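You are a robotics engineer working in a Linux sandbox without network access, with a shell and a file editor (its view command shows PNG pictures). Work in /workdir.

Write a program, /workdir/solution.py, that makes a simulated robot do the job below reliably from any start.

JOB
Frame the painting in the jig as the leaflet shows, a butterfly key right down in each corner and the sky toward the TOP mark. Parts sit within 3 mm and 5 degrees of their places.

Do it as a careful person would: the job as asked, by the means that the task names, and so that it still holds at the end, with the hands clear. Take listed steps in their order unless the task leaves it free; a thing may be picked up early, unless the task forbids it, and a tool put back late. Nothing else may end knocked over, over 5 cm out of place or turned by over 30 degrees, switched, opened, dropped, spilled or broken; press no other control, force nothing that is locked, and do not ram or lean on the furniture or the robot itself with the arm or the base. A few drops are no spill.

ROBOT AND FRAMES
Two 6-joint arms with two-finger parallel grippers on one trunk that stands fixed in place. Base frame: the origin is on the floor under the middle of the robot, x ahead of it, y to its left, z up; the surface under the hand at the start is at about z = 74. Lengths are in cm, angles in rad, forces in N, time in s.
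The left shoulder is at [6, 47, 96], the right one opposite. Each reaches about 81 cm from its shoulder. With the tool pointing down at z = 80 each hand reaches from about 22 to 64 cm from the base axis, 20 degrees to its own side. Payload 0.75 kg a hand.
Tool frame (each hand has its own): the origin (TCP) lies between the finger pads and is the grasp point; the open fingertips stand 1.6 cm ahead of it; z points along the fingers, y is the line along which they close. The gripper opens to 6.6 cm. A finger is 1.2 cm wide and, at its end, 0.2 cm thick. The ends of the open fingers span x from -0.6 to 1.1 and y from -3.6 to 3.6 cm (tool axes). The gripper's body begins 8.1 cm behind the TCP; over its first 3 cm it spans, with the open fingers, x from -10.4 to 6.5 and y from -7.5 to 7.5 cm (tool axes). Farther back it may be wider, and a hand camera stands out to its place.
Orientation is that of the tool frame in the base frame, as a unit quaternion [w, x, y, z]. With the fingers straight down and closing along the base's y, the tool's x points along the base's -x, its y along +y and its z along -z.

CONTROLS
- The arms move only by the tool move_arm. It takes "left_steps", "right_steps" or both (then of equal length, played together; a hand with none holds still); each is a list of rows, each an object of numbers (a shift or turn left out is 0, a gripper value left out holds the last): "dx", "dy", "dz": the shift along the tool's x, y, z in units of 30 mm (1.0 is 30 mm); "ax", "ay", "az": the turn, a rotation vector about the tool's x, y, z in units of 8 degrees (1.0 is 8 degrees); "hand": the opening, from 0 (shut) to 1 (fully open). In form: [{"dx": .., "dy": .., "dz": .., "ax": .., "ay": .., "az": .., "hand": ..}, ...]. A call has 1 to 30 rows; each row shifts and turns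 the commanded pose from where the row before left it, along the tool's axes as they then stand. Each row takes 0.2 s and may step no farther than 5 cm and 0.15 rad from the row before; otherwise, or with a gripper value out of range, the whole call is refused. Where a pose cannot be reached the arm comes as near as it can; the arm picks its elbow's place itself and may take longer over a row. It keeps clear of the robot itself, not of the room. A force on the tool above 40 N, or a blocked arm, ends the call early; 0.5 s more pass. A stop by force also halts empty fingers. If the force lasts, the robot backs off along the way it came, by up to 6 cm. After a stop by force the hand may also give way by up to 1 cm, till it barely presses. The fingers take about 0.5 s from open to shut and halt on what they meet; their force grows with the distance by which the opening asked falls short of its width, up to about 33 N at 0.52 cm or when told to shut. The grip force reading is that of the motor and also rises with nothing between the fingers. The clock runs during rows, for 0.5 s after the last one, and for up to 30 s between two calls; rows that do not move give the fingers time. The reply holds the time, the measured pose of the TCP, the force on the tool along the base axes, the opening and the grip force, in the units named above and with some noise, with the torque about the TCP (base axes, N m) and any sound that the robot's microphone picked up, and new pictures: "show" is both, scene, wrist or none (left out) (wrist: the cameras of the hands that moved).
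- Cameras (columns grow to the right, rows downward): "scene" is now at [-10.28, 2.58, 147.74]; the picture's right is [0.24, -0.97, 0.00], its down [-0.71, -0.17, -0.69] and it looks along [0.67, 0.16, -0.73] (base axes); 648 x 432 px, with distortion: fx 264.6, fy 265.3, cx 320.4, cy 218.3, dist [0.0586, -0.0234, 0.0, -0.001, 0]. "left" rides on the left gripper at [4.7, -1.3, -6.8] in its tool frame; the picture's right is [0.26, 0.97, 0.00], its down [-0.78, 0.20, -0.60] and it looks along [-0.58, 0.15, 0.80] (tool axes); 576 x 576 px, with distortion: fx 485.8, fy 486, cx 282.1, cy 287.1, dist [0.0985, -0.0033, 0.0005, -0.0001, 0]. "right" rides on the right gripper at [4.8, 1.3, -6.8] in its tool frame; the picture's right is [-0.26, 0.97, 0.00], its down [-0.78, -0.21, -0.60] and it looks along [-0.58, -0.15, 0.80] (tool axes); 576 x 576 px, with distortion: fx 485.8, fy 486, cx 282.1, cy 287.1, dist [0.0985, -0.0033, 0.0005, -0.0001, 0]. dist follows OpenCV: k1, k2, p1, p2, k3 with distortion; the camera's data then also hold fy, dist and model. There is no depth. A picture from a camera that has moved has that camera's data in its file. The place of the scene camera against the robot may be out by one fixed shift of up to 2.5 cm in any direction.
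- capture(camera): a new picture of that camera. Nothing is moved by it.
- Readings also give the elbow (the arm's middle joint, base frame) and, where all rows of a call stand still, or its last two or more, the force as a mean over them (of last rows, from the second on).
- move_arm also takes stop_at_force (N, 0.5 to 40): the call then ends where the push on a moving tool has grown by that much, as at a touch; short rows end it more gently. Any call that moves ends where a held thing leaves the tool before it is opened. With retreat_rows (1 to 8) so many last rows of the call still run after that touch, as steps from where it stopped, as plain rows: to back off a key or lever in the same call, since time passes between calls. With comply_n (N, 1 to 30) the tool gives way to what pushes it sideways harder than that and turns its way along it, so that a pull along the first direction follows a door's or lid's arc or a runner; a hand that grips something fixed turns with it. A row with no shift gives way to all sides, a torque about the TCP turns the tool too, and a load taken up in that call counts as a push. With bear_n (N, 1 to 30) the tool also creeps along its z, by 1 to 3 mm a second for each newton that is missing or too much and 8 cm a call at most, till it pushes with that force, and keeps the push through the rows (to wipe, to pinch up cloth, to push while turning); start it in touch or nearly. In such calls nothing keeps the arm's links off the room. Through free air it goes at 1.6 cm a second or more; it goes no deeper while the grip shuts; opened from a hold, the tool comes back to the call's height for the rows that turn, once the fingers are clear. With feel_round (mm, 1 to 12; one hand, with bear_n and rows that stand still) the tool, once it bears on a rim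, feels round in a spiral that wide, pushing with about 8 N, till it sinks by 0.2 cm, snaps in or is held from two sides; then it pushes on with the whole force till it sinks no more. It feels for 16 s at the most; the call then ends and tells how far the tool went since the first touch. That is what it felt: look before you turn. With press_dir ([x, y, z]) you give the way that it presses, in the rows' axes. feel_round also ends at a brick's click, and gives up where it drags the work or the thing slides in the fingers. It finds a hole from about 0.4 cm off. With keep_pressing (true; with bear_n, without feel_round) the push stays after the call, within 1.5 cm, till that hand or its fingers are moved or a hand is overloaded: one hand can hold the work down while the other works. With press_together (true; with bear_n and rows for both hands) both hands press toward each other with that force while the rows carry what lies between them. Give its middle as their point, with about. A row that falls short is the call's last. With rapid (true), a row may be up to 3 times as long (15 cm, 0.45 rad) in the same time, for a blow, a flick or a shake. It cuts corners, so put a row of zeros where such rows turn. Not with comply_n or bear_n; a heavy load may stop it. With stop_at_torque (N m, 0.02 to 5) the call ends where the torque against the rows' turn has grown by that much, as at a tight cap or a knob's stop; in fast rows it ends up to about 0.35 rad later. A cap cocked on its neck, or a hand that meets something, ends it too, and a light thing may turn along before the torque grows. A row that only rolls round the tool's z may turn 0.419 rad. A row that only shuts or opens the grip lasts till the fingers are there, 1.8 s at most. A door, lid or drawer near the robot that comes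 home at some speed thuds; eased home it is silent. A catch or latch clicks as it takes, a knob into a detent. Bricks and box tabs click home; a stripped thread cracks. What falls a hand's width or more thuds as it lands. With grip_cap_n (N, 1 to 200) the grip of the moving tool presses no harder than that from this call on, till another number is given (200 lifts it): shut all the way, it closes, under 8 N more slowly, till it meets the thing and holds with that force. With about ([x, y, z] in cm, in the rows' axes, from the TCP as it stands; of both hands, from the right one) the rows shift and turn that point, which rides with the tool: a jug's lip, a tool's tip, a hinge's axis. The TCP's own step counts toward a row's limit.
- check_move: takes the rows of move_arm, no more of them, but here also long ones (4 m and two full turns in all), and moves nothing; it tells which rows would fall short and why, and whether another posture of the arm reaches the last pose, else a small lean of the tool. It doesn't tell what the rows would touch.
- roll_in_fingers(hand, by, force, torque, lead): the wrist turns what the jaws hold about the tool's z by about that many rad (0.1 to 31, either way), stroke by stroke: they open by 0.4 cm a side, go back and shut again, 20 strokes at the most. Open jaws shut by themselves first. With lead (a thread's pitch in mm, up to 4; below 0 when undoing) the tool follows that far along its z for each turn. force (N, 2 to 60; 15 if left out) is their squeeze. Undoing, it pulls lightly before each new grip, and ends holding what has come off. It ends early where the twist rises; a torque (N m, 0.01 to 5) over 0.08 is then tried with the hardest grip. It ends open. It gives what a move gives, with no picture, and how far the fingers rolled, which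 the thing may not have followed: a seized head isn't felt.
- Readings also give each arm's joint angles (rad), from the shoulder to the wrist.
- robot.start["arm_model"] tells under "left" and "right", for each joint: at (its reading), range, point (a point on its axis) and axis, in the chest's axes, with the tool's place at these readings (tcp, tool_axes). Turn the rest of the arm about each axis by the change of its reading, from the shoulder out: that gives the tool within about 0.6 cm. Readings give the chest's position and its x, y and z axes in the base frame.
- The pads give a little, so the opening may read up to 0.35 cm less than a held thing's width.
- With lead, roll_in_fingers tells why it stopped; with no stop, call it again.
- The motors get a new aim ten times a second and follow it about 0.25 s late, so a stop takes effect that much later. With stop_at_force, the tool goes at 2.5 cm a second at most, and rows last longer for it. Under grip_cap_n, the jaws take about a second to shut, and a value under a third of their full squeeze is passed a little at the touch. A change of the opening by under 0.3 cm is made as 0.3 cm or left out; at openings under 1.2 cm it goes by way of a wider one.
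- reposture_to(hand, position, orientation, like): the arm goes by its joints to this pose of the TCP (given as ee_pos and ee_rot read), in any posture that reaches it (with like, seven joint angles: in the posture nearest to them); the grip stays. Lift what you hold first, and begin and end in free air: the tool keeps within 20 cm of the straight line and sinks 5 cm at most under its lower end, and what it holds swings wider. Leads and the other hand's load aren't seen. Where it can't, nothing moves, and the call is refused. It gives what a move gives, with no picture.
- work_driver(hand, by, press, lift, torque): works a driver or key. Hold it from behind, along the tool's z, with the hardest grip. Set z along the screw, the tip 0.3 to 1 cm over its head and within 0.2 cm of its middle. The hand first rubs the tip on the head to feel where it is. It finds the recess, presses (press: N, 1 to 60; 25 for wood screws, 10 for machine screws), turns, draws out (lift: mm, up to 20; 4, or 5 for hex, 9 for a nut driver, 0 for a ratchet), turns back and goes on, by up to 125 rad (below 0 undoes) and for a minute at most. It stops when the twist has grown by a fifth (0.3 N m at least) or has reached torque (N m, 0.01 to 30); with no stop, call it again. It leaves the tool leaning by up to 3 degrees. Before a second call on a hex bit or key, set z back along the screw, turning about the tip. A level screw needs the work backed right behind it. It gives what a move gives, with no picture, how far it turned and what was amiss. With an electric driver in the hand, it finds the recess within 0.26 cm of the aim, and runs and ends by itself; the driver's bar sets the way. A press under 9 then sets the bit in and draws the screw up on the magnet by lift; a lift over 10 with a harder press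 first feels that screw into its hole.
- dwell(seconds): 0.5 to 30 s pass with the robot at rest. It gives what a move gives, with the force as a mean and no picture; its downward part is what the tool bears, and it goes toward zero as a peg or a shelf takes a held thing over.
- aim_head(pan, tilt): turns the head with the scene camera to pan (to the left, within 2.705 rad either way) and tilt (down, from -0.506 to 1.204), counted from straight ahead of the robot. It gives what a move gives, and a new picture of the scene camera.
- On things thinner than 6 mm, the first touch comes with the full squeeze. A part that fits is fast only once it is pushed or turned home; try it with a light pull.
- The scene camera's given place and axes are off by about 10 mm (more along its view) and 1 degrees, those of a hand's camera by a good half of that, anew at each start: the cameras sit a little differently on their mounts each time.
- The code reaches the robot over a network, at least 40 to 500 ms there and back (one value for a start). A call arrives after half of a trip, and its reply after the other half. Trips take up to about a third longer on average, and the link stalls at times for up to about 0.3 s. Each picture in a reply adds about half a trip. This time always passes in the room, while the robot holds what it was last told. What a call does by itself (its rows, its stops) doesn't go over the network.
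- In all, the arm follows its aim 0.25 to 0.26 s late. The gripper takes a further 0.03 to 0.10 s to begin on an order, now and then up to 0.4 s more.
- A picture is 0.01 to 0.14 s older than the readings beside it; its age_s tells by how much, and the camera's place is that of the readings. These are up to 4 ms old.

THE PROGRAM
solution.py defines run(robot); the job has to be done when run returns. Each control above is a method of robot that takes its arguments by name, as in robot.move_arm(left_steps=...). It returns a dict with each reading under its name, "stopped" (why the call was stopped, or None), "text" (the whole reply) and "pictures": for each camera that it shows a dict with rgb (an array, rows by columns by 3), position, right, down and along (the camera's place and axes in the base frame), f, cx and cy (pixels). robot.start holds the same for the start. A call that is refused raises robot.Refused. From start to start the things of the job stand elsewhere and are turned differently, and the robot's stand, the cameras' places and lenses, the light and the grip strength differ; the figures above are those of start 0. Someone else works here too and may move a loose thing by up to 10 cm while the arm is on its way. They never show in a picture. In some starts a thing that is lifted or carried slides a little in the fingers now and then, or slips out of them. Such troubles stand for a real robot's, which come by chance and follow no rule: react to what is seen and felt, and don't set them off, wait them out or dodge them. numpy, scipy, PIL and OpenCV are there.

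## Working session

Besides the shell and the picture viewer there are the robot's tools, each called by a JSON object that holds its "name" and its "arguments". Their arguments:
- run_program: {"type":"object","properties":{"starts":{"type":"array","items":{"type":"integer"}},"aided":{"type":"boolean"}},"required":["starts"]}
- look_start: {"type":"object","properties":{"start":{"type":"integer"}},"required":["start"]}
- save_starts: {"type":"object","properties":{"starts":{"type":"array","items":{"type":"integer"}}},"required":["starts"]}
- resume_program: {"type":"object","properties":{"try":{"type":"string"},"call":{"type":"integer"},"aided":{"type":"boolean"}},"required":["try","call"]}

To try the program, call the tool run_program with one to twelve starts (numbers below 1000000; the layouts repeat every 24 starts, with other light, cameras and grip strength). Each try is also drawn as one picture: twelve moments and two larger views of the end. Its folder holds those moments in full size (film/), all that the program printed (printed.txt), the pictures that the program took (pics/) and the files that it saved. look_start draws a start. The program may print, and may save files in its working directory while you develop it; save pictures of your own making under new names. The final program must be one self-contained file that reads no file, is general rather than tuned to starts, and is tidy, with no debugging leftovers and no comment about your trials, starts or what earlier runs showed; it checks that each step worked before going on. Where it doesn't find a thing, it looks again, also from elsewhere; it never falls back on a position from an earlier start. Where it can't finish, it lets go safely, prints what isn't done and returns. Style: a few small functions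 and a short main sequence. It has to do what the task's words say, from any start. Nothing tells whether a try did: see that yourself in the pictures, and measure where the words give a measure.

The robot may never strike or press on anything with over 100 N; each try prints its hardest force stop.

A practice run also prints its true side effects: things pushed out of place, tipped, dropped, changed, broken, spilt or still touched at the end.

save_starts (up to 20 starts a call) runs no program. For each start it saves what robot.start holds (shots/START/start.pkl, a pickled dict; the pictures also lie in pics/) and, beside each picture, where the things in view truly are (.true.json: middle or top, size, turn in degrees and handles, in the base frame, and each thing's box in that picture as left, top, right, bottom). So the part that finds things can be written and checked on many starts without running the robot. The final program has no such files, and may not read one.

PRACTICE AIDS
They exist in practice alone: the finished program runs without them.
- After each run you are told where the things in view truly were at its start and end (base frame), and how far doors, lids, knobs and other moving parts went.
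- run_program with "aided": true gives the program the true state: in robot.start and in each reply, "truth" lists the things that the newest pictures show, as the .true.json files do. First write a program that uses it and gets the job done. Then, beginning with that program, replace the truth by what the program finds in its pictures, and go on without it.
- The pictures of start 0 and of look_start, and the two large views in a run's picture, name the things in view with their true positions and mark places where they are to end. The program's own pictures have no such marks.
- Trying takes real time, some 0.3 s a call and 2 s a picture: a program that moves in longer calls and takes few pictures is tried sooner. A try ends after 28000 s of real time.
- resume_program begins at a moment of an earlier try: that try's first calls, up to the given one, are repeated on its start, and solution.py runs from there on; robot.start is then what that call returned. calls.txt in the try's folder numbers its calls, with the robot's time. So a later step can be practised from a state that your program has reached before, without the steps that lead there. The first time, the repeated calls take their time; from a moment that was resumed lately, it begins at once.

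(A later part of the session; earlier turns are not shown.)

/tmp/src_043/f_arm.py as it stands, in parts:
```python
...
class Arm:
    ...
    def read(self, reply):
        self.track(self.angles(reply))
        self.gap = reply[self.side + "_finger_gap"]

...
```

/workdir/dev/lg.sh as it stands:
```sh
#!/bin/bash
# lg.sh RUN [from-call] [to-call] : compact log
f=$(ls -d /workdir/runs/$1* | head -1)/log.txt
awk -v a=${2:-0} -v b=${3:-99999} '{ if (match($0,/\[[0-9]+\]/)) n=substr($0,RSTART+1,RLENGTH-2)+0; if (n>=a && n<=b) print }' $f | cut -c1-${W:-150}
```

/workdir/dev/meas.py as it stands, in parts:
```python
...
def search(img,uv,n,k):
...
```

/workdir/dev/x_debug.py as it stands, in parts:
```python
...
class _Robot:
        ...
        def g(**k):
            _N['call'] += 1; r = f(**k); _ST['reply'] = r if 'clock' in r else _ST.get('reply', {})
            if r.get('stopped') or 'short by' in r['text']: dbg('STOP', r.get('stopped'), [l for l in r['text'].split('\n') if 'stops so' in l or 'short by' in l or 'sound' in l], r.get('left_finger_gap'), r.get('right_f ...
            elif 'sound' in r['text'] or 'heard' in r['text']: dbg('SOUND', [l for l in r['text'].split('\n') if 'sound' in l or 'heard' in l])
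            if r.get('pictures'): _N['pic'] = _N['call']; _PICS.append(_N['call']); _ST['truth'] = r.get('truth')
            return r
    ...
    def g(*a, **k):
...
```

View /workdir/dev/m.png

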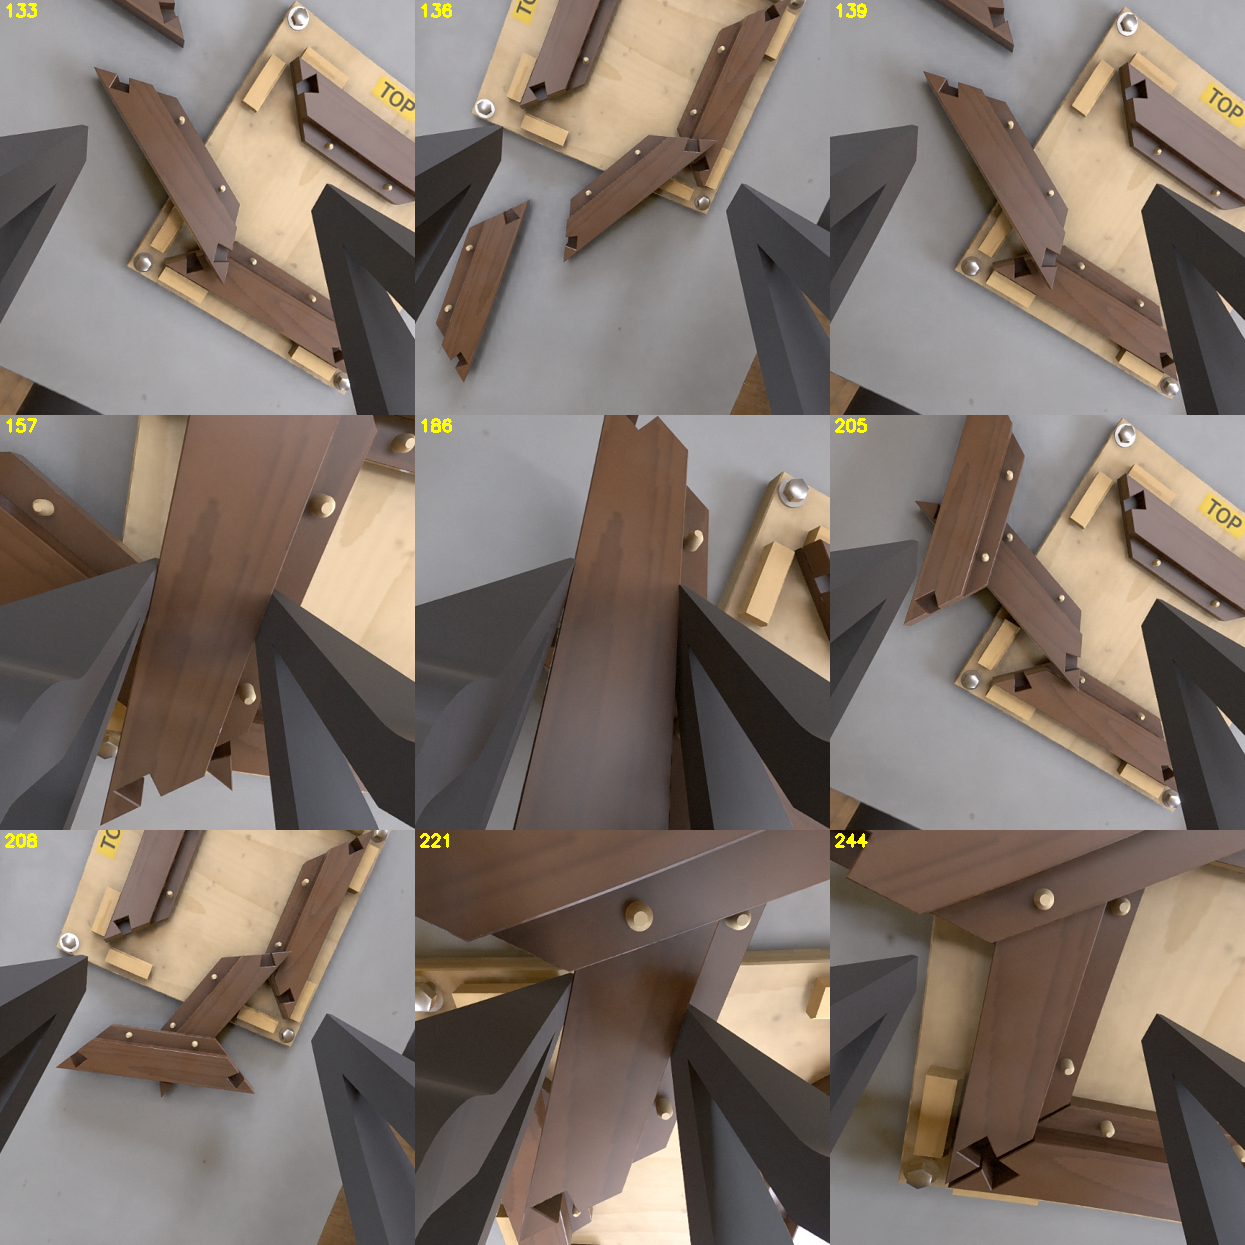

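```bash
cd /workdir && cat dev/t_fall5.py; cat src/c_vision.py; W=150 dev/lg.sh 043_start176 133 139 | sed 's/^ *//; s/  */ /g' | grep -v "align K\|align P\|align J" | cut -c1-110 | grep -v "check_part False.*74.00" | head -50
```

```text
from t_fall3 import *
C=pickle.load(open('railcases.pkl','rb'))
def novelty(bench,picture,key):
    outline = Outline(picture, [key], bench.known(), np.eye(4))
    pixels = picture.project(outline.points)
    offsets, strengths = outline.edges(pixels, 1.5)
    return np.mean(strengths * np.exp(-offsets ** 2) * picture.shows(pixels, mask=unexplained(bench, picture)))
for i in map(int,sys.argv[1:]):
    run,c0,pics=C[i]
    for c,f in pics[:3]:
        b,arm,pic=prep(run,c0,f); lost=b.fallen[-1]; t=time.time(); out=''
        for rnd in range(3):
            for n,(doubt,guesses) in enumerate(fallen_guesses(b,pic,lost)):
                p=Part(RAILS,guesses[0],doubt)
                if check_part(b,arm,pic,p,guesses,flat=False):
                    out+=' | %d: %s %.0f t%.0f N%.2f'%(n,p.middle().round(1),yaw_of(p.pose)/DEG,np.arccos(p.pose[2,2].clip(-1,1))/DEG,novelty(b,pic,p)); b.loose.append(p); break
            else: break
        print(i,c,out,flush=True)
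# ---------------------------------------------------------------- matching shapes to pictures

Fit = namedtuple("Fit", "motion score count weight")
BINS = 8


class Picture:
    """A picture with its camera's pose (x right, y down, z ahead) and lens."""

    def __init__(self, data):
        self.rgb = np.asarray(data["rgb"])
        self.pose = shift(*data["position"])
        self.pose[:3, :3] = Rotation.from_matrix(
            np.array([data["right"], data["down"], data["along"]]).T).as_matrix()
        self.focal = np.array([data["f"], data.get("fy", data["f"])])
        self.middle = np.array([data["cx"], data["cy"]])
        self.dist = np.array(data.get("dist", np.zeros(5)), float)
        self.size = np.array(self.rgb.shape[1::-1])
        self.smooth = cv2.GaussianBlur(self.rgb.astype(np.float32), (0, 0), 0.8)
        self.tone = cv2.GaussianBlur(16 * np.sqrt(self.rgb.astype(np.float32)), (0, 0), 0.8)
        self.anchored = False  # whether the jig in it has told the camera's pose
        self.blank([])

    def blank(self, bodies):
        """Leave out the pixels that show these bodies."""
        self.clear, self.maps = ~self.silhouette(bodies, 5), {}

    def project(self, points):
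        local = (np.asarray(points, float) - self.pose[:3, 3]) @ self.pose[:3, :3]
        x, y = np.moveaxis(local[..., :2] / np.maximum(local[..., 2:], 0.2), -1, 0)
        k1, k2, p1, p2, k3 = self.dist
        r = np.minimum(x * x + y * y, 2.5)
        gain = 1 + r * (k1 + r * (k2 + r * k3))
        bent = [x * gain + 2 * p1 * x * y + p2 * (r + 2 * x * x),
                y * gain + 2 * p2 * x * y + p1 * (r + 2 * y * y)]
        return np.stack(bent, -1) * self.focal + self.middle

    def on_plane(self, pixels, z):
        """Where the rays of these pixels meet the level plane at height z."""
        flat = (np.reshape(pixels, (-1, 1, 2)) - self.middle) / self.focal
        rays = np.c_[cv2.undistortPoints(flat, np.eye(3), self.dist)[:, 0], np.ones(len(flat))]
        rays = rays @ self.pose[:3, :3].T
        return self.pose[:3, 3] + rays * (z - self.pose[2, 3]) / np.minimum(rays[:, 2:], -1e-3)

    def shows(self, pixels, border=4, mask=True):
        inside = ((pixels >= border) & (pixels < self.size - border)).all(-1)
        u, v = np.moveaxis(np.clip(pixels, 0, self.size - 1).round().astype(int), -1, 0)
        return inside & (self.clear & mask)[v, u]

    def silhouette(self, bodies, grow=0):
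        mask = np.zeros(self.rgb.shape[:2], np.uint8)
        for body in bodies:
            for solid in body.shape.solids:
                pixels = np.clip(self.project(carry(body.pose, solid)), -4000, 4000)
                cv2.fillConvexPoly(mask, cv2.convexHull(pixels.round().astype(np.int32)), 1)
        return cv2.dilate(mask, np.ones((2 * grow + 1,) * 2, np.uint8)) > 0

    def edge_map(self, scale):
        """Edge strength (0 to 1) for each direction of the normal, in cells of `scale` pixels."""
        if scale not in self.maps and scale == 1:
            gx, gy = (cv2.Sobel(self.tone, cv2.CV_32F, *d, scale=0.25) for d in ((1, 0), (0, 1)))
            xx, xy, yy = (cv2.GaussianBlur((a * b).sum(2), (0, 0), 0.8)
                          for a, b in ((gx, gx), (gx, gy), (gy, gy)))
            double = np.arange(BINS, dtype=np.float32)[:, None, None] * (2 * np.pi / BINS)
            ridge = np.hypot(xx - yy, 2 * xy) + 1e-6
            facing = np.maximum((np.cos(double) * (xx - yy) + np.sin(double) * 2 * xy) / ridge, 0)
            self.maps[1] = facing ** 2 * (self.clear * ridge / (ridge + 250)).astype(np.float32)
        elif scale not in self.maps:
            self.maps[scale] = np.array([
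                cv2.GaussianBlur(cv2.dilate(layer, np.ones((scale, scale), np.uint8))
                                 [scale // 2::scale, scale // 2::scale], (0, 0), 0.7)
                for layer in self.edge_map(1)])
        return self.maps[scale]

    def edge_sum(self, pixels, bins, scale):
        """For each row of pixels, the summed strength of the edges there that run the given ways."""
        layers, cells = self.edge_map(scale), ((pixels + 0.5) / scale).astype(int)
        u, v = np.moveaxis(np.clip(cells, 0, np.array(layers.shape[:0:-1]) - 1), -1, 0)
        return (layers[bins, v, u] * ((u == cells[..., 0]) & (v == cells[..., 1]))).sum(1)


class Outline:
    """The edge points of some bodies that one picture can show, evenly spread over it."""

    def __init__(self, picture, bodies, screens, motion):
        self.picture = picture
        bodies = [Body(b.shape, motion @ b.pose) for b in bodies]
        points = np.concatenate([carry(b.pose, b.shape.points) for b in bodies])
        tangents = np.concatenate([b.shape.tangents @ b.pose[:3, :3].T for b in bodies])
        pixels = picture.project(points)
        run = picture.project(points + 0.01 * tangents) - pixels
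        length = norm(run, axis=1) + 1e-9
        keep = (np.diff(np.cumsum(length * 10) // 4, prepend=0) > 0) & picture.shows(pixels)
        for body in bodies + list(screens):
            back = inv(body.pose)
            keep[keep] = ~body.shape.hides(carry(back, picture.pose[:3, 3]), carry(back, points[keep]))
        self.points = carry(inv(motion), points[keep])
        self.normals = (run / length[:, None])[keep] @ np.array([[0, -1], [1, 0]])
        self.bins = np.round(np.arctan2(self.normals[:, 1], self.normals[:, 0]) * BINS / np.pi).astype(int) % BINS

    def linearise(self, motion, modes):
        """Pixels after the motion, and how each mode (a twist) moves them."""
        points = carry(motion, self.points)
        pixels = self.picture.project(points)
        moved = points[:, None] + 1e-3 * (modes[:, :3] + np.cross(modes[:, 3:], points[:, None]))
        return pixels, (self.picture.project(moved) - pixels[:, None]) * 1e3

    def edges(self, pixels, window):
        """Offset along each normal to the best edge within the window, and its strength."""
        steps = np.arange(-window - 1, window + 1.01, 0.5)
        side = self.normals @ np.array([[0, 1], [-1, 0]])
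        grid = pixels[:, None] + steps[:, None] * self.normals[:, None]
        profile = sum(cv2.remap(self.picture.tone, (grid + k * side[:, None]).astype(np.float32), None,
                                cv2.INTER_LINEAR) for k in (-2, -1, 0, 1, 2)) / 5
        slope = norm(profile[:, 2:] - profile[:, :-2], axis=2)
        before, here, after = slope[:, :-2], slope[:, 1:-1], slope[:, 2:]
        steps = steps[2:-2]
        peak = (here >= before) & (here >= after) & self.picture.shows(grid[:, 2:-2], 1)
        strength = peak * here ** 2 / (here ** 2 + 25)
        best = np.arange(len(pixels)), (strength * here ** 0.3 * np.exp(-(steps / window) ** 2)).argmax(1)
        bend = np.minimum(before[best] - 2 * here[best] + after[best], -1e-6)
        return steps[best[1]] + np.clip(0.25 * (before[best] - after[best]) / bend, -0.3, 0.3), strength[best]


def coarse_guesses(outlines, modes, centre, spread):
    """The few most promising mixes of the modes round `centre`, by a search from coarse to fine."""
    parts = []
    motion = screw_of(centre, modes, outlines)
    for outline in outlines:
        few = slice(None, None, 1 + len(outline.points) * len(outlines) // 260)
        pixels, moves = outline.linearise(motion, modes)
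        parts.append((outline.picture, pixels[few], moves[few], outline.normals[few], outline.bins[few]))
    across = np.concatenate([np.einsum("nkd,nd->nk", p[2], p[3]) for p in parts])
    firmness = across.T @ across / len(across)

    def scatter(shape, pixels):
        """Random mixes that move the edges by about so many pixels, and no more than the modes allow."""
        root = np.linalg.cholesky(inv(np.eye(len(modes)) + firmness / pixels ** 2))
        return RANDOM.normal(size=(*shape, len(modes))) @ root.T

    def merit(mixes, scale):
        total = 0
        for picture, pixels, moves, _, bins in parts:
            total = total + picture.edge_sum(pixels + np.tensordot(mixes - centre, moves, (1, 1)), bins, scale)
        return total / len(across) - 0.003 * (mixes ** 2).sum(1)

    reach = min(np.sqrt(np.trace(firmness)), 2 * spread)
    scales = [s for s in (8, 4, 2) if s < reach / 2.5] + [1]
    mixes = centre + 1.2 * scatter([int(np.clip(200 * reach, 400, 5000))], spread)
    mixes[0] = centre
    mixes = mixes[np.argsort(-merit(mixes, scales[0]))[:32]]
    for scale in np.repeat(scales, 3):
        tries = mixes[:, None] + scatter((len(mixes), 24), 0.6 * scale) * 0.8
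        tries[:, 0] = mixes
        merits = merit(tries.reshape(-1, len(modes)), scale).reshape(len(mixes), -1)
        mixes = tries[np.arange(len(mixes)), merits.argmax(1)]
        mixes = mixes[np.argsort(-merits.max(1))[:max(8, int(len(mixes) * 0.9))]]
    distinct = [mixes[0]]
    for mix in mixes:
        if min(np.std(across @ (mix - other)) for other in distinct) > 1.2:
            distinct.append(mix)
    return distinct[:3]


def polish(outlines, modes, mix, windows):
    """Robust least squares on the distances to the nearest edges."""
    for window in windows:
        motion = screw_of(mix, modes, outlines)
        slopes, offsets, strengths = [], [], []
        for outline in outlines:
            pixels, moves = outline.linearise(motion, np.eye(6))
            offset, strength = outline.edges(pixels, window)
            slopes.append(np.einsum("nkd,nd->nk", moves, outline.normals))
            offsets.append(offset)
            strengths.append(strength)
        slopes, offsets, strengths = map(np.concatenate, (slopes, offsets, strengths))
        across, step = slopes @ modes.T, np.zeros(len(mix))
        for _ in range(4):
            miss = offsets - across @ step
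            weights = strengths / (1 + (miss / (0.3 * window)) ** 2) ** 2
            step = np.linalg.solve(across.T @ (across * weights[:, None]) + np.eye(len(mix)),
                                   across.T @ (weights * offsets) - mix)
        mix = mix + step
    score = np.mean(strengths * np.exp(-(miss / 1.0) ** 2))
    return mix, score, slopes.T @ (slopes * weights[:, None])


def screw_of(mix, modes, outlines):
    twist = mix @ modes
    centre = np.concatenate([o.points for o in outlines]).mean(0)
    return screw(np.r_[twist[:3] + np.cross(twist[3:], centre), twist[3:]], centre)


def align(jobs, modes):
    """The rigid motion that lays bodies onto their edges in pictures.

    jobs: (picture, bodies to match, bodies that may hide them) for each picture.
    modes: twists of one standard deviation each, along which the motion is sought.
    """
    def outlines_after(motion):
        found = [Outline(*job, motion) for job in jobs]
        return [o for o in found if len(o.points) >= 8]

    best, best_merit = Fit(np.eye(4), 0.0, 0, np.zeros((6, 6))), -np.inf
    best_mix = np.zeros(len(modes))
    for spread in (1000, 10, 3):
        outlines = outlines_after(best.motion)
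        if not outlines:
            break
        guesses = coarse_guesses(outlines, modes, best_mix, spread)
        guesses.append(polish(outlines, modes, guesses[0], (14, 12, 9, 6, 4) if spread > 3 else (5, 4))[0])
        for mix in guesses:
            seen = outlines_after(screw_of(mix, modes, outlines))
            if seen:
                mix, score, weight = polish(seen, modes, mix, (3, 3, 2, 2, 1.5))
                if score - 0.003 * mix @ mix > best_merit:
                    best_merit, best_mix = score - 0.003 * mix @ mix, mix
                    best = Fit(screw_of(mix, modes, seen), score, sum(len(o.points) for o in seen), weight)
    return best


[133] =align R pic133 s0.92 n266 d[ 0.02 -0.03 -0.11] r[ 0.2 0.1 -0.1]
[133] =align R pic133 s0.68 n217 d[ 0.03 0.02 -0.02] r[ 0. -0.1 0.3]
[133] =align R pic133 s0.88 n267 d[-0.01 -0.01 0. ] r[ 0. 0. -0.1]
[133] =align R pic133 s0.66 n279 d[0.02 0.01 0. ] r[0. 0. 0.4]
[133] =spot barn panel 0.27@51,9,-120 0.12@54,16,60 0.07@32,13,15 0.05@46,11,180
[133] =spot spruce panel 0.05@48,9,-135 0.05@52,16,75 0.04@56,9,-15 0.03@47,15,150
[133] =spot rail 0.85@50,11,-110 0.81@48,11,-150 0.55@56,11,110 0.52@48,14,-140
[133] =align R pic133 s0.48 n218 d[-0.26 -0.41 -0.01] r[-0. 0. -7.4]
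[133] =align R pic133 s0.35 n207 d[-1.51 -1.16 0.01] r[-0. 0. -7.5]
[133] =align R pic133 s0.15 n215 d[ 0.27 -0. -0. ] r[-0. -0. 1.6]
[133] =align R pic133 s0.17 n241 d[-1.15 -0.78 0. ] r[-0. 0. 0.9]
[133] =align R pic133 s0.22 n264 d[ 0.02 -0.94 -0. ] r[-0. -0. -1.6]
[133] =align R pic133 s0.15 n263 d[3.53 0.48 0. ] r[-0. -0. -1.8]
[133] =align R pic133 s0.15 n228 d[-0.31 -1.3 -0. ] r[-0. 0. 0.6]
[133] =align R pic133 s0.16 n296 d[-1.73 0.28 0.01] r[0. 0. 3.6]
[133] =spot key 0.44@53,17,0 0.37@58,17,0 0.32@54,12,0 0.29@48,10,0
[133] =align R pic133 s0.25 n310 d[0.2 0.09 0.15] r[-8.4 -0.4 -0.7]
[133] =align R pic133 s0.24 n322 d[ 0.19 0.1 -0.32] r[-8.3 -0.3 -0.7]
[133] =align R pic133 s0.24 n377 d[-0.11 0.2 -0.16] r[-8.5 -0.2 -0.7]
[133] =check_part False (52.96 6.64 75.20 y179.6 t0.0) mid [52.95 4.49 76.1 ] []
[133] =align R pic133 s0.73 n350 d[-0.07 -0.15 0.06] r[-3.4 10. -3. ]
[133] =is_new_part False s0.73 n350 clear -0.55
[133] =check_part False (49.08 10.31 75.50 y-115.0 t0.0) mid [51.03 9.4 76.4 ] []
[133] =align R pic133 s0.72 n351 d[-0.16 0.18 0.03] r[-2.6 10.1 2. ]
[133] =is_new_part False s0.72 n351 clear -0.61
[133] =check_part False (49.17 9.98 75.50 y-120.0 t0.0) mid [51.03 8.9 76.4 ] []
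[133] =align R pic133 s0.94 n65 d[ 0.32 -0.91 -0.35] r[0.9 1.1 0. ]
[133] =is_new_part False s0.94 n65 clear -0.89
[133] =check_part False (61.68 -1.60 75.50 y90.0 t0.0) mid [59.53 -1.6 76.4 ] []
[133] =align R pic133 s0.94 n9 d[-0.33 -0.72 0.11] r[ 0.2 -1.2 0.4]
[133] =check_part False (61.67 -1.79 75.50 y85.0 t0.0) mid [59.53 -1.6 76.4 ] []
[133] =align R pic133 s0.73 n346 d[0. 0.02 0.06] r[-4.1 9.8 -7.9]
[133] =is_new_part False s0.73 n346 clear -0.51
[133] =check_part False (49.01 10.14 75.50 y-110.0 t0.0) mid [51.03 9.4 76.4 ] []
[135] =route l q[0.58 0.58 0.99 0.33 1.23 2.23] miss [-2. -1. 0. 1. 3. -3.]
[136] =align R pic136 s0.83 n143 d[-0. -0. -0.02] r[ 0. -0. -0.2]
[136] =align R pic136 s0.70 n294 d[-0.04 -0.01 -0.08] r[ 0.1 0.1 -0.2]
[136] =align R pic136 s0.67 n197 d[-0. 0.01 0. ] r[ 0. 0. -0.1]
[136] =align R pic136 s0.68 n294 d[-0. -0.01 0. ] r[ 0. 0. -0.1]
[136] =align R pic136 s0.63 n307 d[-0.08 0. -0.07] r[-0. 0.2 0.1]
[136] =check_part True (58.11 23.02 74.00 y-86.7 t0.0)
[136] =spot barn panel 0.23@51,9,-120 0.11@54,16,60 0.10@31,25,45 0.06@46,11,180
[136] =spot spruce panel 0.05@46,9,-165 0.04@55,9,-45 0.04@51,15,105 0.03@59,17,-45
[136] =spot rail 0.79@50,11,-110 0.74@48,11,-150 0.55@56,11,110 0.48@48,14,-140
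[136] =align R pic136 s0.52 n200 d[-0.62 -0.27 0. ] r[-0. 0. -9.6]
[136] =align R pic136 s0.30 n188 d[-1.76 -1.13 0. ] r[-0. 0. -8.4]
[136] =is_new_part False s0.52 n200 clear -0.59
[136] =align R pic136 s0.22 n146 d[-1.08 -1.38 0. ] r[-0. 0. -9.3]
[136] =align R pic136 s0.15 n158 d[ 0.01 -2.51 -0. ] r[-0. -0. -3.6]
[136] =align R pic136 s0.20 n225 d[-0.38 -1.13 0. ] r[-0. 0. -4.4]
```

```bash
cd /workdir && cat src/e_finding.py src/g_maps.py; cat dev/lib.py | head -60
```

```text
# ---------------------------------------------------------------- finding things by their colours

# Colour as a multiple of the table's grey, and how far its log brightness and hue may stray.
COLOURS = {"walnut": ((0.6, 0.465, 0.4), 0.7, 0.25), "wood": ((1.4, 1.28, 1.05), 0.3, 0.22),
           "barn": ((1.33, 0.6, 0.6), 0.5, 0.45), "spruce": ((0.52, 0.74, 0.56), 0.55, 0.24),
           "lawn": ((1.08, 1.2, 0.7), 0.4, 0.25), "sky": ((1.14, 1.28, 1.4), 0.3, 0.15)}
Kind = namedtuple("Kind", "name shape height cell turns patches")


def panel_kind(motif):
    return Kind(motif + " panel", PANEL, PANEL_HEIGHT, 0.4, 24, [
        (motif, 0.55, oblong(-3, 1.5, -1.8, 1.8)), ("lawn", 0.25, oblong(-5.7, -3.8, -2.7, 2.7)),
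        ("sky", 0.2, oblong(3.8, 5.7, -2.7, 2.7))])


JIGS = Kind("jig", JIG, 0, 0.6, 48, [
    ("wood", 2.5, oblong(-11.1, 12.9, -11.1, 11.1)), ("wood", -1.9, oblong(-13.1, 14.9, -13.1, 13.1))])
RAILS = Kind("rail", RAIL, 1.3, 0.35, 36, [
    ("walnut", 1.8, [(-8.9, 0), (8.9, 0), (4.8, 4.1), (-4.8, 4.1)]),
    ("walnut", -1.5, [(-10.9, -0.9), (10.9, -0.9), (5.1, 5.0), (-5.1, 5.0)]),
    ("table", 0.5, oblong(-11, 11, -2.5, 6.5)), ("table", -0.3, oblong(-6, 6, 0.5, 3.5))])
KEYS = Kind("key", KEY, 1.3, 0.2, 1, [
    ("wood", 0.7, oblong(-0.4, 0.4, -0.4, 0.4)), ("wood", -1.2, oblong(-2.6, 2.6, -2.6, 2.6)),
    ("table", 0.7, oblong(-3, 3, -3, 3)), ("table", -0.7, oblong(-0.7, 0.7, -0.7, 0.7))])
BARNS, SPRUCES = panel_kind("barn"), panel_kind("spruce")


def against_table(picture):
    """Log colour of each pixel over the table's, which is taken from the plain grey pixels round it."""
    colour = np.log(picture.smooth + 1)
    small = cv2.resize(colour, None, fx=0.25, fy=0.25, interpolation=cv2.INTER_AREA)
    light = small.mean(-1)
    pixels = np.stack(np.indices(light.shape)[::-1], -1) * 4 + 1.5
    x, y, _ = picture.on_plane(pixels, TABLE).T.reshape(3, *light.shape)
    plain = (small.std(-1) < 0.085) & (light > np.log(70)) & (norm(np.gradient(light), axis=0) < 0.035)
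    plain &= picture.shows(pixels, 0) & (np.abs(x - 50) < 25) & (np.abs(y - 5) < 50)
    grey = np.median(small[plain], axis=0) if plain.sum() > 30 else np.full(3, np.log(150), np.float32)
    small -= grey
    plain &= (np.abs(small.mean(-1)) < 0.25) & (small.std(-1) < 0.035)
    weight = cv2.GaussianBlur(plain.astype(np.float32), (0, 0), 7)[..., None] + 0.005
    drift = cv2.GaussianBlur(small * plain[..., None], (0, 0), 7) / weight
    return colour - grey - cv2.resize(drift, colour.shape[1::-1])


def likeness(colours, name):
    """How well (0 to 1) log colours against the table's match a named colour."""
    def match(off, brightness, hue):
        light = off.mean(-1)
        miss = (light / brightness) ** 2 + ((off - light[..., None]) ** 2).sum(-1) / hue ** 2
        return (1 / (1 + miss ** 2)).astype(np.float32)

    table = match(colours, np.where(colours.mean(-1) > 0, 0.14, 0.7), 0.1)
    if name == "table":
        return table
    ratio, brightness, hue = COLOURS[name]
    return (1 - table) * match(colours - np.log(ratio), brightness, hue)


def spot(picture, kind, area, extent, known=(), floor=TABLE, most=6):
    """Likely poses of a kind of thing in an area (x0, x1, y0, y1), as (score, pose), best first.

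    What lies outside the table's extent, or behind known bodies, counts neither way.
    """
    half = int(max(norm(outline, axis=1).max() for *_, outline in kind.patches) / kind.cell) + 1
    xs, ys = (np.arange(low - half * kind.cell, high + half * kind.cell, kind.cell)
              for low, high in (area[:2], area[2:]))
    grid = np.stack(np.broadcast_arrays(xs[None], ys[:, None], floor + kind.height), -1)
    pixels = picture.project(grid)
    valid = (picture.shows(pixels, 1, ~picture.silhouette(known, 1)) & lookup(extent, grid)).astype(np.float32)
    colours = cv2.remap(against_table(picture), pixels.astype(np.float32), None, cv2.INTER_LINEAR)
    maps = {colour: valid * likeness(colours, colour) for colour, *_ in kind.patches}
    yaws = np.arange(kind.turns) * 2 * np.pi / kind.turns
    scores = np.zeros((kind.turns, len(ys) - 2 * half, len(xs) - 2 * half), np.float32)
    for i, yaw in enumerate(yaws):
        for n, (colour, weight, outline) in enumerate(kind.patches):
            corners = carry(turn(2, yaw), level(outline, 0))[:, :2] / kind.cell + half
            patch = cv2.fillConvexPoly(np.zeros((2 * half + 1,) * 2, np.float32),
                                       (corners * 16).round().astype(np.int32), 1, shift=4)
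            seen, total = (cv2.matchTemplate(m, patch / patch.sum(), cv2.TM_CCORR)
                           for m in (valid, maps[colour]))
            scores[i] += weight * total / np.maximum(seen, 0.6) - (n == 0) * (seen < 0.4)
    found, best = [], scores.max(0)
    for _ in range(most):
        v, u = np.unravel_index(best.argmax(), best.shape)
        pose = planar(xs[u + half], ys[v + half], floor, yaws[scores[:, v, u].argmax()])
        found.append((best[v, u], pose))
        best[kind.shape.gap(carry(inv(pose), grid[half:-half, half:-half])) < 1.8] = -9
    return found


# ---------------------------------------------------------------- maps of the bench

CELL = 0.25
CORNER = np.array([0.0, -70.0])
GRID = np.stack(np.meshgrid(np.arange(0, 100, CELL), np.arange(-70, 70, CELL)), -1)
WORKTOP = (20, 86, -54, 56)


def disc(radius):
    return cv2.getStructuringElement(cv2.MORPH_ELLIPSE, (2 * int(round(radius)) + 1,) * 2)


def over_grid(picture, mask, z):
    """A mask of pixels, read at each point of the grid at some height."""
    pixels = picture.project(np.dstack([GRID, np.full(GRID.shape[:2], z)]))
    return cv2.remap(mask.astype(np.uint8), pixels.astype(np.float32), None, cv2.INTER_NEAREST)


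def large_patches(mask, least):
    _, labels, stats, _ = cv2.connectedComponentsWithStats(mask.astype(np.uint8), connectivity=4)
    return np.isin(labels, 1 + np.flatnonzero(stats[1:, 4] > least))


def bare_table(picture):
    """Mask of the pixels of the scene picture that show the table, with the shaded gaps between slats."""
    colours = against_table(picture)
    grey = cv2.morphologyEx((likeness(colours, "table") > 0.62).astype(np.uint8), cv2.MORPH_OPEN, disc(1))
    timber = ((colours[..., 0] - colours[..., 2] > 0.35) & (colours[..., 0] > 0)).astype(np.uint8)
    return large_patches(grey | cv2.morphologyEx(timber, cv2.MORPH_BLACKHAT, disc(5)), 1000)


def table_extent(picture):
    bare = over_grid(picture, bare_table(picture), TABLE) * (GRID[..., 0] > 22)
    box = cv2.minAreaRect(cv2.findNonZero(large_patches(bare, 0.03 * bare.sum()).astype(np.uint8)))
    return cv2.fillConvexPoly(np.zeros_like(bare), cv2.boxPoints(box).round().astype(np.int32), 1) > 0


def obstacle_heights(picture, extent, known):
    """Heights of whatever else stands on the table.

    A thing is taken to reach as high as the picture shows no table behind the line up from its foot.
    """
    other = (~bare_table(picture) & ~picture.silhouette(known, 4)).astype(np.uint8)
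    other = large_patches(cv2.morphologyEx(other, cv2.MORPH_OPEN, disc(2)), 170)
    standing = cv2.erode(extent.astype(np.uint8), disc(2 / CELL))
    heights = np.zeros(extent.shape, np.float32)
    for z in np.arange(0, 28, 0.7):
        standing &= over_grid(picture, other, TABLE + z)
        heights += 0.7 * standing
    heights = cv2.morphologyEx(heights, cv2.MORPH_OPEN, disc(2))
    heights[GRID[..., 0] < 22] = 4
    heights[norm(np.abs(GRID) - [6, 47], axis=-1) < 13] = 22
    return TABLE + cv2.dilate(heights, disc(1 / CELL))


def lookup(table, points):
    u, v = np.moveaxis(np.nan_to_num((points[..., :2] - CORNER) / CELL).round().astype(int), -1, 0)
    return table[np.clip(v, 0, table.shape[0] - 1), np.clip(u, 0, table.shape[1] - 1)]


def raised(heights, bodies):
    """A height map with some bodies added."""
    layer = np.zeros_like(heights)
    solids = [carry(body.pose, solid) for body in bodies for solid in body.shape.solids]
    for solid in sorted(solids, key=lambda s: s[:, 2].max()):
        corners = ((solid[:, :2] - CORNER) / CELL * 16).round().astype(np.int32)
        cv2.fillConvexPoly(layer, cv2.convexHull(corners), solid[:, 2].max(), shift=4)
    return np.maximum(heights, layer)


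import glob,os,sys
_src=os.path.join(os.path.dirname(os.path.abspath(__file__)),'..','src')
for _f in sorted(glob.glob(_src+'/[a-y]_*.py')): exec(compile(open(_f).read(),_f,'exec'))
import pickle,time,json
from montage import montage
np.set_printoptions(precision=2,suppress=True,linewidth=190)
def read_pose(r,side):
    q=r[side+'_ee_rot']; M=shift(*r[side+'_ee_pos']); M[:3,:3]=Rotation.from_quat([*q[1:],q[0]]).as_matrix(); return M
def overlay(pic,bodies,motion=np.eye(4),screens=(),g=.7,s=1,im=None,col=(0,255,0)):
    if im is None:
        im=(255*(pic.rgb[...,::-1]/255.)**g).astype(np.uint8); im[~pic.clear]//=2
        if s!=1: im=cv2.resize(im,None,fx=s,fy=s,interpolation=cv2.INTER_CUBIC)
    o=Outline(pic,bodies,screens,motion)
    for u in pic.project(carry(motion,o.points)): cv2.circle(im,tuple(int(t) for t in ((u+.5)*s-.5)*16),9,col,-1,cv2.LINE_AA,4)
    return im
def tw(t): return np.r_[t[:3],t[3:]/DEG]
```

```bash
cd /workdir && python3 - <<'E'
import glob,re
for f in sorted(glob.glob('runs/*/log.txt')):
    t=open(f).read()
    if 'INJECT' in t: continue
    for m in re.finditer(r'\[(\d+)\] TROUBLE the (rail|barn panel|spruce panel) slipped out',t):
        rest=t[m.end():]; g=re.search(r'let_go (\(.*?\))',rest); p=re.search(r'\] pick \w+ %s (\(.*?\))'%m[2],rest); ff=re.search(r'=find_fallen (.{0,60})',rest)
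        print(f[5:-8],m[1],m[2][:4],g and g[1],'->',p and p[1])
E
ls dev | tr '\n' ' '; cat dev/t_fall3.py | head -40
```

```text
032_start77 90 rail (38.10 20.67 76.58 y-179.0 t0.5) -> (38.97 33.06 74.00 y154.1 t0.0)
032_start78 504 barn (52.52 1.17 77.33 y-0.2 t0.8) -> None
032_start79 87 rail (36.63 -9.68 77.45 y-90.7 t0.9) -> (36.73 -9.93 74.98 y-88.0 t0.4)
032_start81 114 rail (42.84 9.99 78.41 y-91.5 t15.1) -> (42.82 9.56 74.99 y-65.1 t7.0)
032_start81 491 spru (38.22 -0.48 81.94 y-141.5 t26.3) -> (36.68 0.81 76.33 y-166.1 t22.0)
033_start100 470 barn (46.02 -25.45 79.45 y-10.2 t6.1) -> (39.68 -31.09 74.00 y-19.8 t0.0)
033_start107 189 rail (50.39 -13.57 79.49 y-0.0 t0.7) -> (50.70 -13.24 76.00 y0.2 t13.7)
033_start109 527 spru (51.70 -11.56 79.03 y-80.8 t18.8) -> (53.10 -9.84 76.82 y-73.3 t0.6)
033_start110 87 rail (43.50 -5.65 76.43 y-89.8 t0.4) -> (56.97 14.68 74.00 y-141.5 t0.0)
033_start113 44 rail (34.39 27.78 76.99 y0.2 t0.1) -> (30.90 20.00 74.00 y-5.7 t0.0)
033_start113 116 rail (48.25 20.01 79.35 y142.7 t3.3) -> (49.46 21.30 75.03 y132.8 t8.1)
033_start113 748 rail (45.78 12.58 79.75 y20.9 t1.7) -> (42.53 19.09 74.00 y10.6 t0.0)
033_start113 902 rail (52.49 5.56 79.93 y91.6 t1.6) -> (53.29 5.69 75.85 y92.7 t11.9)
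033_start113 1061 rail (38.93 -6.48 78.70 y31.9 t11.8) -> (37.51 -4.48 75.78 y8.8 t1.0)
033_start113 1082 rail (36.39 0.44 79.19 y-48.0 t3.3) -> (36.27 -0.28 75.13 y-29.1 t0.2)
035_start118 172 rail (40.32 2.36 78.76 y27.9 t3.3) -> (34.32 9.95 74.00 y11.1 t0.0)
035_start118 672 spru (35.68 -21.79 77.16 y86.7 t0.6) -> (35.39 -22.00 74.00 y86.8 t0.0)
035_start134 197 rail (57.29 27.92 78.73 y-89.8 t3.1) -> (54.59 26.53 74.85 y92.5 t5.3)
035_start134 232 rail (50.27 26.17 74.66 y94.1 t1.0) -> (48.86 25.55 74.29 y92.3 t3.9)
036_start140 465 barn (47.20 0.82 80.73 y-0.5 t2.6) -> (47.67 -0.13 76.72 y-1.8 t2.9)
036_start141 118 rail (52.69 20.77 78.00 y-145.0 t2.1) -> (39.36 35.42 74.00 y-3.9 t0.0)
036_start142 76 rail (34.93 -1.76 77.20 y-90.7 t0.8) -> (32.37 29.89 74.00 y7.4 t0.0)
039_start147 148 rail (51.29 28.58 98.76 y-96.5 t0.8) -> (51.93 28.45 74.00 y-97.5 t0.0)
039_start147 186 rail (33.53 10.26 77.11 y89.7 t0.2) -> (33.43 10.14 74.00 y87.9 t0.0)
039_start152 81 rail (38.46 38.46 85.76 y145.4 t1.2) -> (39.25 38.78 74.00 y152.7 t0.0)
041_start165 160 rail (43.79 -4.46 81.59 y-104.5 t16.6) -> (43.25 -2.78 76.85 y-124.4 t0.6)
041_start166 441 barn (43.41 -1.71 77.01 y-0.3 t1.4) -> None
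043_start168 46 rail (43.65 21.45 77.85 y-36.6 t5.4) -> (44.17 20.69 74.00 y-17.0 t0.0)
043_start168 127 rail (42.98 32.75 82.46 y163.2 t4.7) -> (41.52 35.49 74.00 y158.1 t0.0)
043_start172 96 rail (39.10 19.14 76.91 y33.5 t0.4) -> (39.05 19.25 74.00 y31.7 t0.0)
043_start174 138 rail (49.79 17.57 79.42 y-158.5 t1.9) -> (49.85 21.75 75.05 y-136.2 t6.1)
043_start176 45 rail (45.44 19.77 77.06 y-3.7 t0.4) -> (45.35 20.12 74.00 y-3.4 t0.0)
043_start176 129 rail (50.61 9.41 80.47 y-141.5 t10.4) -> (58.11 23.02 74.00 y-86.7 t0.0)
043_start178 1054 barn (44.68 -31.70 80.54 y74.9 t12.3) -> (44.61 -30.02 74.00 y86.0 t0.0)
043_start178 1473 spru (44.49 -30.26 79.53 y15.1 t2.9) -> (47.53 -26.63 74.00 y20.8 t0.0)
043_start179 485 barn (37.09 -34.17 85.37 y152.8 t5.9) -> (37.39 -32.57 74.00 y10.3 t0.0)
043_start179 914 barn (41.94 -17.20 80.50 y-59.2 t2.9) -> (50.60 -5.64 76.83 y-89.8 t0.3)
base.py build.py cam.py crop.py ed.py ends.py fing.py fing2.py heel.pkl jig.pkl jigs.pkl keysum.py kin.py lg.sh lib.py m.png m1.png m2.png meas.py montage.py rail.pkl railcases.pkl railtrack.py show.py src_v1 src_v2 st.py t_116.py t_134.py t_138.py t_143.py t_b.py t_bare.py t_block.py t_cls.py t_col.py t_depth.py t_fail.py t_fall.py t_fall2.py t_fall3.py t_fall4.py t_fall5.py t_fall6.py t_far.py t_feas.py t_feas2.py t_feas3.py t_fine.py t_fine2.py t_fine3.py t_fine4.py t_fine5.py t_fine6.py t_fine7.py t_gap.py t_grip.py t_grip2.py t_halves.py t_heel.py t_heel2.py t_ident.py t_ident2.py t_ins.py t_jig.py t_keys.py t_keyscore.py t_keyshape.py t_kin.py t_ks2.py t_leaf.py t_leaf2.py t_letgo.py t_map.py t_mount.py t_n0.py t_obst.py t_one.py t_panel.py t_plan.py t_reach.py t_same.py t_scores.py t_sd.py t_short.py t_slips.py t_spot.py t_spot2.py t_step.py t_tip.py t_tmp.py t_top.py t_why.py tru.py v.sh views.pkl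 x_debug.py x_drop.py x_fine.py x_griptest.py x_ident.py x_keytest.py x_short.py x_survey.py x_wiggle.py """cache the pictures of searches for fallen rails, with the bench state"""
from st import *
from show import load, picture
import re
def cases():
    for run in sorted(glob.glob('/workdir/runs/0[34]*_start*')):
        run=os.path.basename(run); f='/workdir/runs/%s/log.txt'%run
        if not os.path.exists(f) or not os.path.exists(f[:-7]+'fits.pkz'): continue
        log=open(f).read()
        found=re.findall(r'\[(\d+)\] find_fallen rail \[([^\]]*)\].*?\[(\d+)\] (=find_fallen [^\n]*|####)',log,re.S)
        if not found: continue
        F,files=load(run)
        for c0,at,c1,res in found:
            if not os.path.exists('/workdir/runs/%s/state_%s.pkz'%(run,c0)): continue
            cs=[c for c in sorted(files) if int(c0)<c<=int(c1)]
            yield run,int(c0),[(c,files[c]) for c in cs],res
def prep(run,c0,f):
    b=restore(run,c0); pic=picture(f); arm=b.arms['right' in f]
    arm.track(inverse(arm.sign,pic.pose@inv(arm.given_mount))); pic.pose=arm.camera(); pic.blank(fingers(arm.tool(),OPEN))
    try: check_hand(b,arm,pic)
    except Trouble: pass
    return b,arm,pic
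if __name__=='__main__':
    out=[]; ims=[]; names=[]
    for run,c0,pics,res in cases():
        b=restore(run,c0)
        if not b.fallen or not pics or norm(b.fallen[-1].middle()[:2]-b.jig.pose[:2,3])>19: continue
        print(len(out),run,c0,[c for c,_ in pics],res.split('|')[0][13:130]); out.append((run,c0,pics))
        ims.append(cv2.resize(cv2.imread(pics[0][1]),(230,230))); names.append(len(out)-1)
    pickle.dump(out,open('railcases.pkl','wb')); montage(ims,6,'m.png',1.0,names)
```

```bash
cd /workdir && f() { W=150 dev/lg.sh $1 $2 $3 | sed 's/^ *//; s/  */ /g' | grep -v "align K\|align R\|align J\|=spot rail\|=spot key\|=route" | cut -c1-125 | grep -v "check_part False.*74.00 y0.0 t0.0" ; }; f 043_start178 1473 1485 | head -40; echo; f 043_start179 914 935 | head -50
```

```text
[1473] TROUBLE the spruce panel slipped out
[1473] #### fill spruce panel t=2682 real=3084
[1473] let_go (44.49 -30.26 79.53 y15.1 t2.9)
[1474] =fingers_to 1.10 -> 1.11
[1475] find_fallen spruce panel [ 44.54 -30.28 80.53]
[1477] =spot barn panel 0.43@47,-26,30 0.24@43,-23,105 0.21@39,-28,180 0.17@48,-31,-15
[1477] =align P pic1477 s0.52 n153 d[ 0.6 -0.76 0.06] r[-0. -0. -9.2]
[1477] =is_new_part True s0.52 n153 clear -0.59
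[1477] =check_part True (47.53 -26.63 74.00 y20.8 t0.0)
[1477] =spot spruce panel 0.07@43,-23,45 0.04@36,-23,-60 0.03@50,-28,45 0.03@59,-23,-165
[1477] =spot spruce panel 0.18@51,-19,180 0.14@58,-24,-45
[1477] =find_fallen ['(47.53 -26.63 74.00 y20.8 t0.0) mid [ 47.53 -26.63 75. ]'] | truth []
[1477] pick right spruce panel (47.53 -26.63 74.00 y20.8 t0.0) tilt -10 x -0.2 w 5.8 h 1.6
[1479] =align P pic1479 s0.43 n211 d[0.55 0.26 0.05] r[-0. -0. 0.8]
[1479] =check_part False (47.53 -26.63 74.00 y20.8 t0.0)
[1479] TROUBLE the spruce panel is not where it was
[1479] #### fill spruce panel t=2692 real=3094
[1479] inspect [ 47.53 -26.63 75. ]
[1481] =spot barn panel 0.45@47,-26,30 0.26@43,-23,105 0.22@39,-28,180 0.17@48,-31,-15
[1481] =align P pic1481 s0.57 n166 d[ 0.92 -0.56 0.03] r[-0. -0. -9.4]
[1481] =is_new_part True s0.57 n166 clear -0.58
[1481] =check_part True (47.95 -26.49 74.00 y20.6 t0.0)
[1481] =spot spruce panel 0.10@43,-24,45 0.04@38,-31,-150 0.03@47,-30,-15 0.02@42,-35,-120
[1481] =inspect s[ 47.9 -26.5]
[1481] pick right spruce panel (47.95 -26.49 74.00 y20.6 t0.0) tilt 0 x -1.6 w 5.8 h 1.5
[1483] =align P pic1483 s0.42 n228 d[-0.32 -0.08 0.07] r[-0. 0.1 -0.9]
[1483] =check_part False (47.95 -26.49 74.00 y20.6 t0.0)
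[1483] TROUBLE the spruce panel is not where it was
[1485] #### end t=2711 real=3110

[914] TROUBLE the barn panel slipped out
[914] #### fill barn panel t=1997 real=2315
[914] let_go (41.94 -17.20 80.50 y-59.2 t2.9)
[915] =fingers_to 1.10 -> 1.09
[916] find_fallen barn panel [ 41.96 -17.24 81.5 ]
[918] =spot barn panel 0.12@42,-15,-15 0.09@38,-9,105 0.07@27,-3,45 0.07@34,-14,-165
[918] =spot spruce panel 0.11@42,-15,-15 0.08@49,-20,-45 0.07@38,-7,90 0.07@34,-14,180
[918] =spot barn panel 0.39@48,-9,-90 0.33@44,-6,-150
[918] =align P pic918 s0.62 n136 d[-0.12 3.84 1.31] r[ 1.6 -14.3 0.1]
[918] =align P pic918 s0.54 n120 d[-1.23 2.45 1.32] r[ 14.2 -11.3 -9.7]
[918] =align P pic918 s0.59 n122 d[-1.03 2.26 0.79] r[ 13.3 -17.7 -11.3]
[918] =is_new_part False s0.62 n136 clear -0.51
[918] =check_part False (48.36 -9.24 75.20 y-90.0 t0.0) mid [48.36 -9.24 76.2 ] []
[918] =align P pic918 s0.19 n211 d[-1.02 0.47 0.16] r[-1.3 -3. 11.4]
[918] =align P pic918 s0.19 n220 d[-0.76 1.03 0.28] r[ 3.8 1. 12.6]
[918] =align P pic918 s0.23 n222 d[-0.32 1.1 1.25] r[ 8.7 2.2 10.9]
[918] =check_part False (43.56 -6.44 75.20 y-150.0 t0.0) mid [43.56 -6.44 76.2 ] []
[920] =align P pic920 s0.81 n184 d[ 0.02 -0.04 -0.09] r[ 0.1 0. -0. ]
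[920] =check_part True (50.35 -25.32 74.00 y-75.5 t0.0)
[920] =spot barn panel 0.13@42,-15,-15 0.11@27,-27,-60 0.10@39,-9,90 0.07@34,-14,-165
[920] =spot spruce panel 0.12@42,-15,-15 0.09@39,-7,90 0.08@49,-20,-45 0.07@34,-14,-165
[920] =spot barn panel 0.38@47,-6,-165 0.38@51,-10,-90
[920] =align P pic920 s0.57 n102 d[-0.23 -2.62 -0.91] r[ 4.4 2.9 -14.5]
[920] =align P pic920 s0.61 n99 d[-0.2 -2.98 -1.04] r[ 1.1 2.8 -14.3]
[920] =align P pic920 s0.59 n214 d[-0.18 -2.64 -0.92] r[ 16.8 5.3 -14.6]
[920] =is_new_part False s0.61 n99 clear -0.59
[920] =check_part False (47.16 -5.64 75.20 y-165.0 t0.0) mid [47.16 -5.64 76.2 ] []
[920] =align P pic920 s0.49 n210 d[-0.15 4.02 1.61] r[0.3 0.2 0.2]
[920] =align P pic920 s0.57 n173 d[-0.15 4.01 0.83] r[0.2 0.2 0.2]
[920] =align P pic920 s0.49 n211 d[-0.16 4. -0.16] r[ 0.2 -0. 0. ]
[920] =is_new_part True s0.57 n173 clear -0.20
[920] =check_part True (50.60 -5.64 76.83 y-89.8 t0.3) mid [50.61 -5.64 77.83] []
[920] =find_fallen [] | truth []
[920] pick left barn panel (50.60 -5.64 76.83 y-89.8 t0.3) tilt -40 x -2.4 w 5.8 h 1.5
[923] =align P pic923 s0.21 n248 d[0.58 0.49 0.37] r[-0.4 0.6 -0.2]
[923] =check_part False (50.60 -5.64 76.83 y-89.8 t0.3) mid [50.61 -5.64 77.83] []
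[923] TROUBLE the barn panel is not where it was
[923] #### fill barn panel t=2036 real=2353
[923] find_fallen barn panel [50.61 -5.64 77.83]
[926] =spot barn panel 0.03@39,-9,45 0.02@51,-18,165 0.01@31,-9,30 0.01@41,9,-150
[926] =spot spruce panel 0.04@39,-9,45 0.03@49,-18,45 0.01@41,9,-150 0.01@31,-7,30
[926] =spot barn panel 0.38@51,-10,-90 0.37@56,4,165
[926] =align P pic926 s0.51 n185 d[-0.12 5.15 2.32] r[-0.2 0.2 0. ]
[926] =align P pic926 s0.54 n189 d[1.63 5.14 1.54] r[-0.1 -0.3 -0.2]
[926] =align P pic926 s0.53 n187 d[1.62 5.13 0.55] r[-0.2 -0.4 -0.2]
[926] =is_new_part True s0.54 n189 clear 0.53
[926] =check_part True (52.63 -4.91 77.54 y-90.2 t0.3) mid [52.63 -4.9 78.54] []
[926] =find_fallen ['(52.63 -4.91 77.54 y-90.2 t0.3) mid [52.63 -4.9 78.54]'] | truth []
[926] pick left barn panel (52.63 -4.91 77.54 y-90.2 t0.3) tilt -40 x -2.4 w 5.8 h 1.4
[929] =align P pic929 s0.31 n243 d[ 0.33 0.28 -0.04] r[0.3 0.2 0. ]
```

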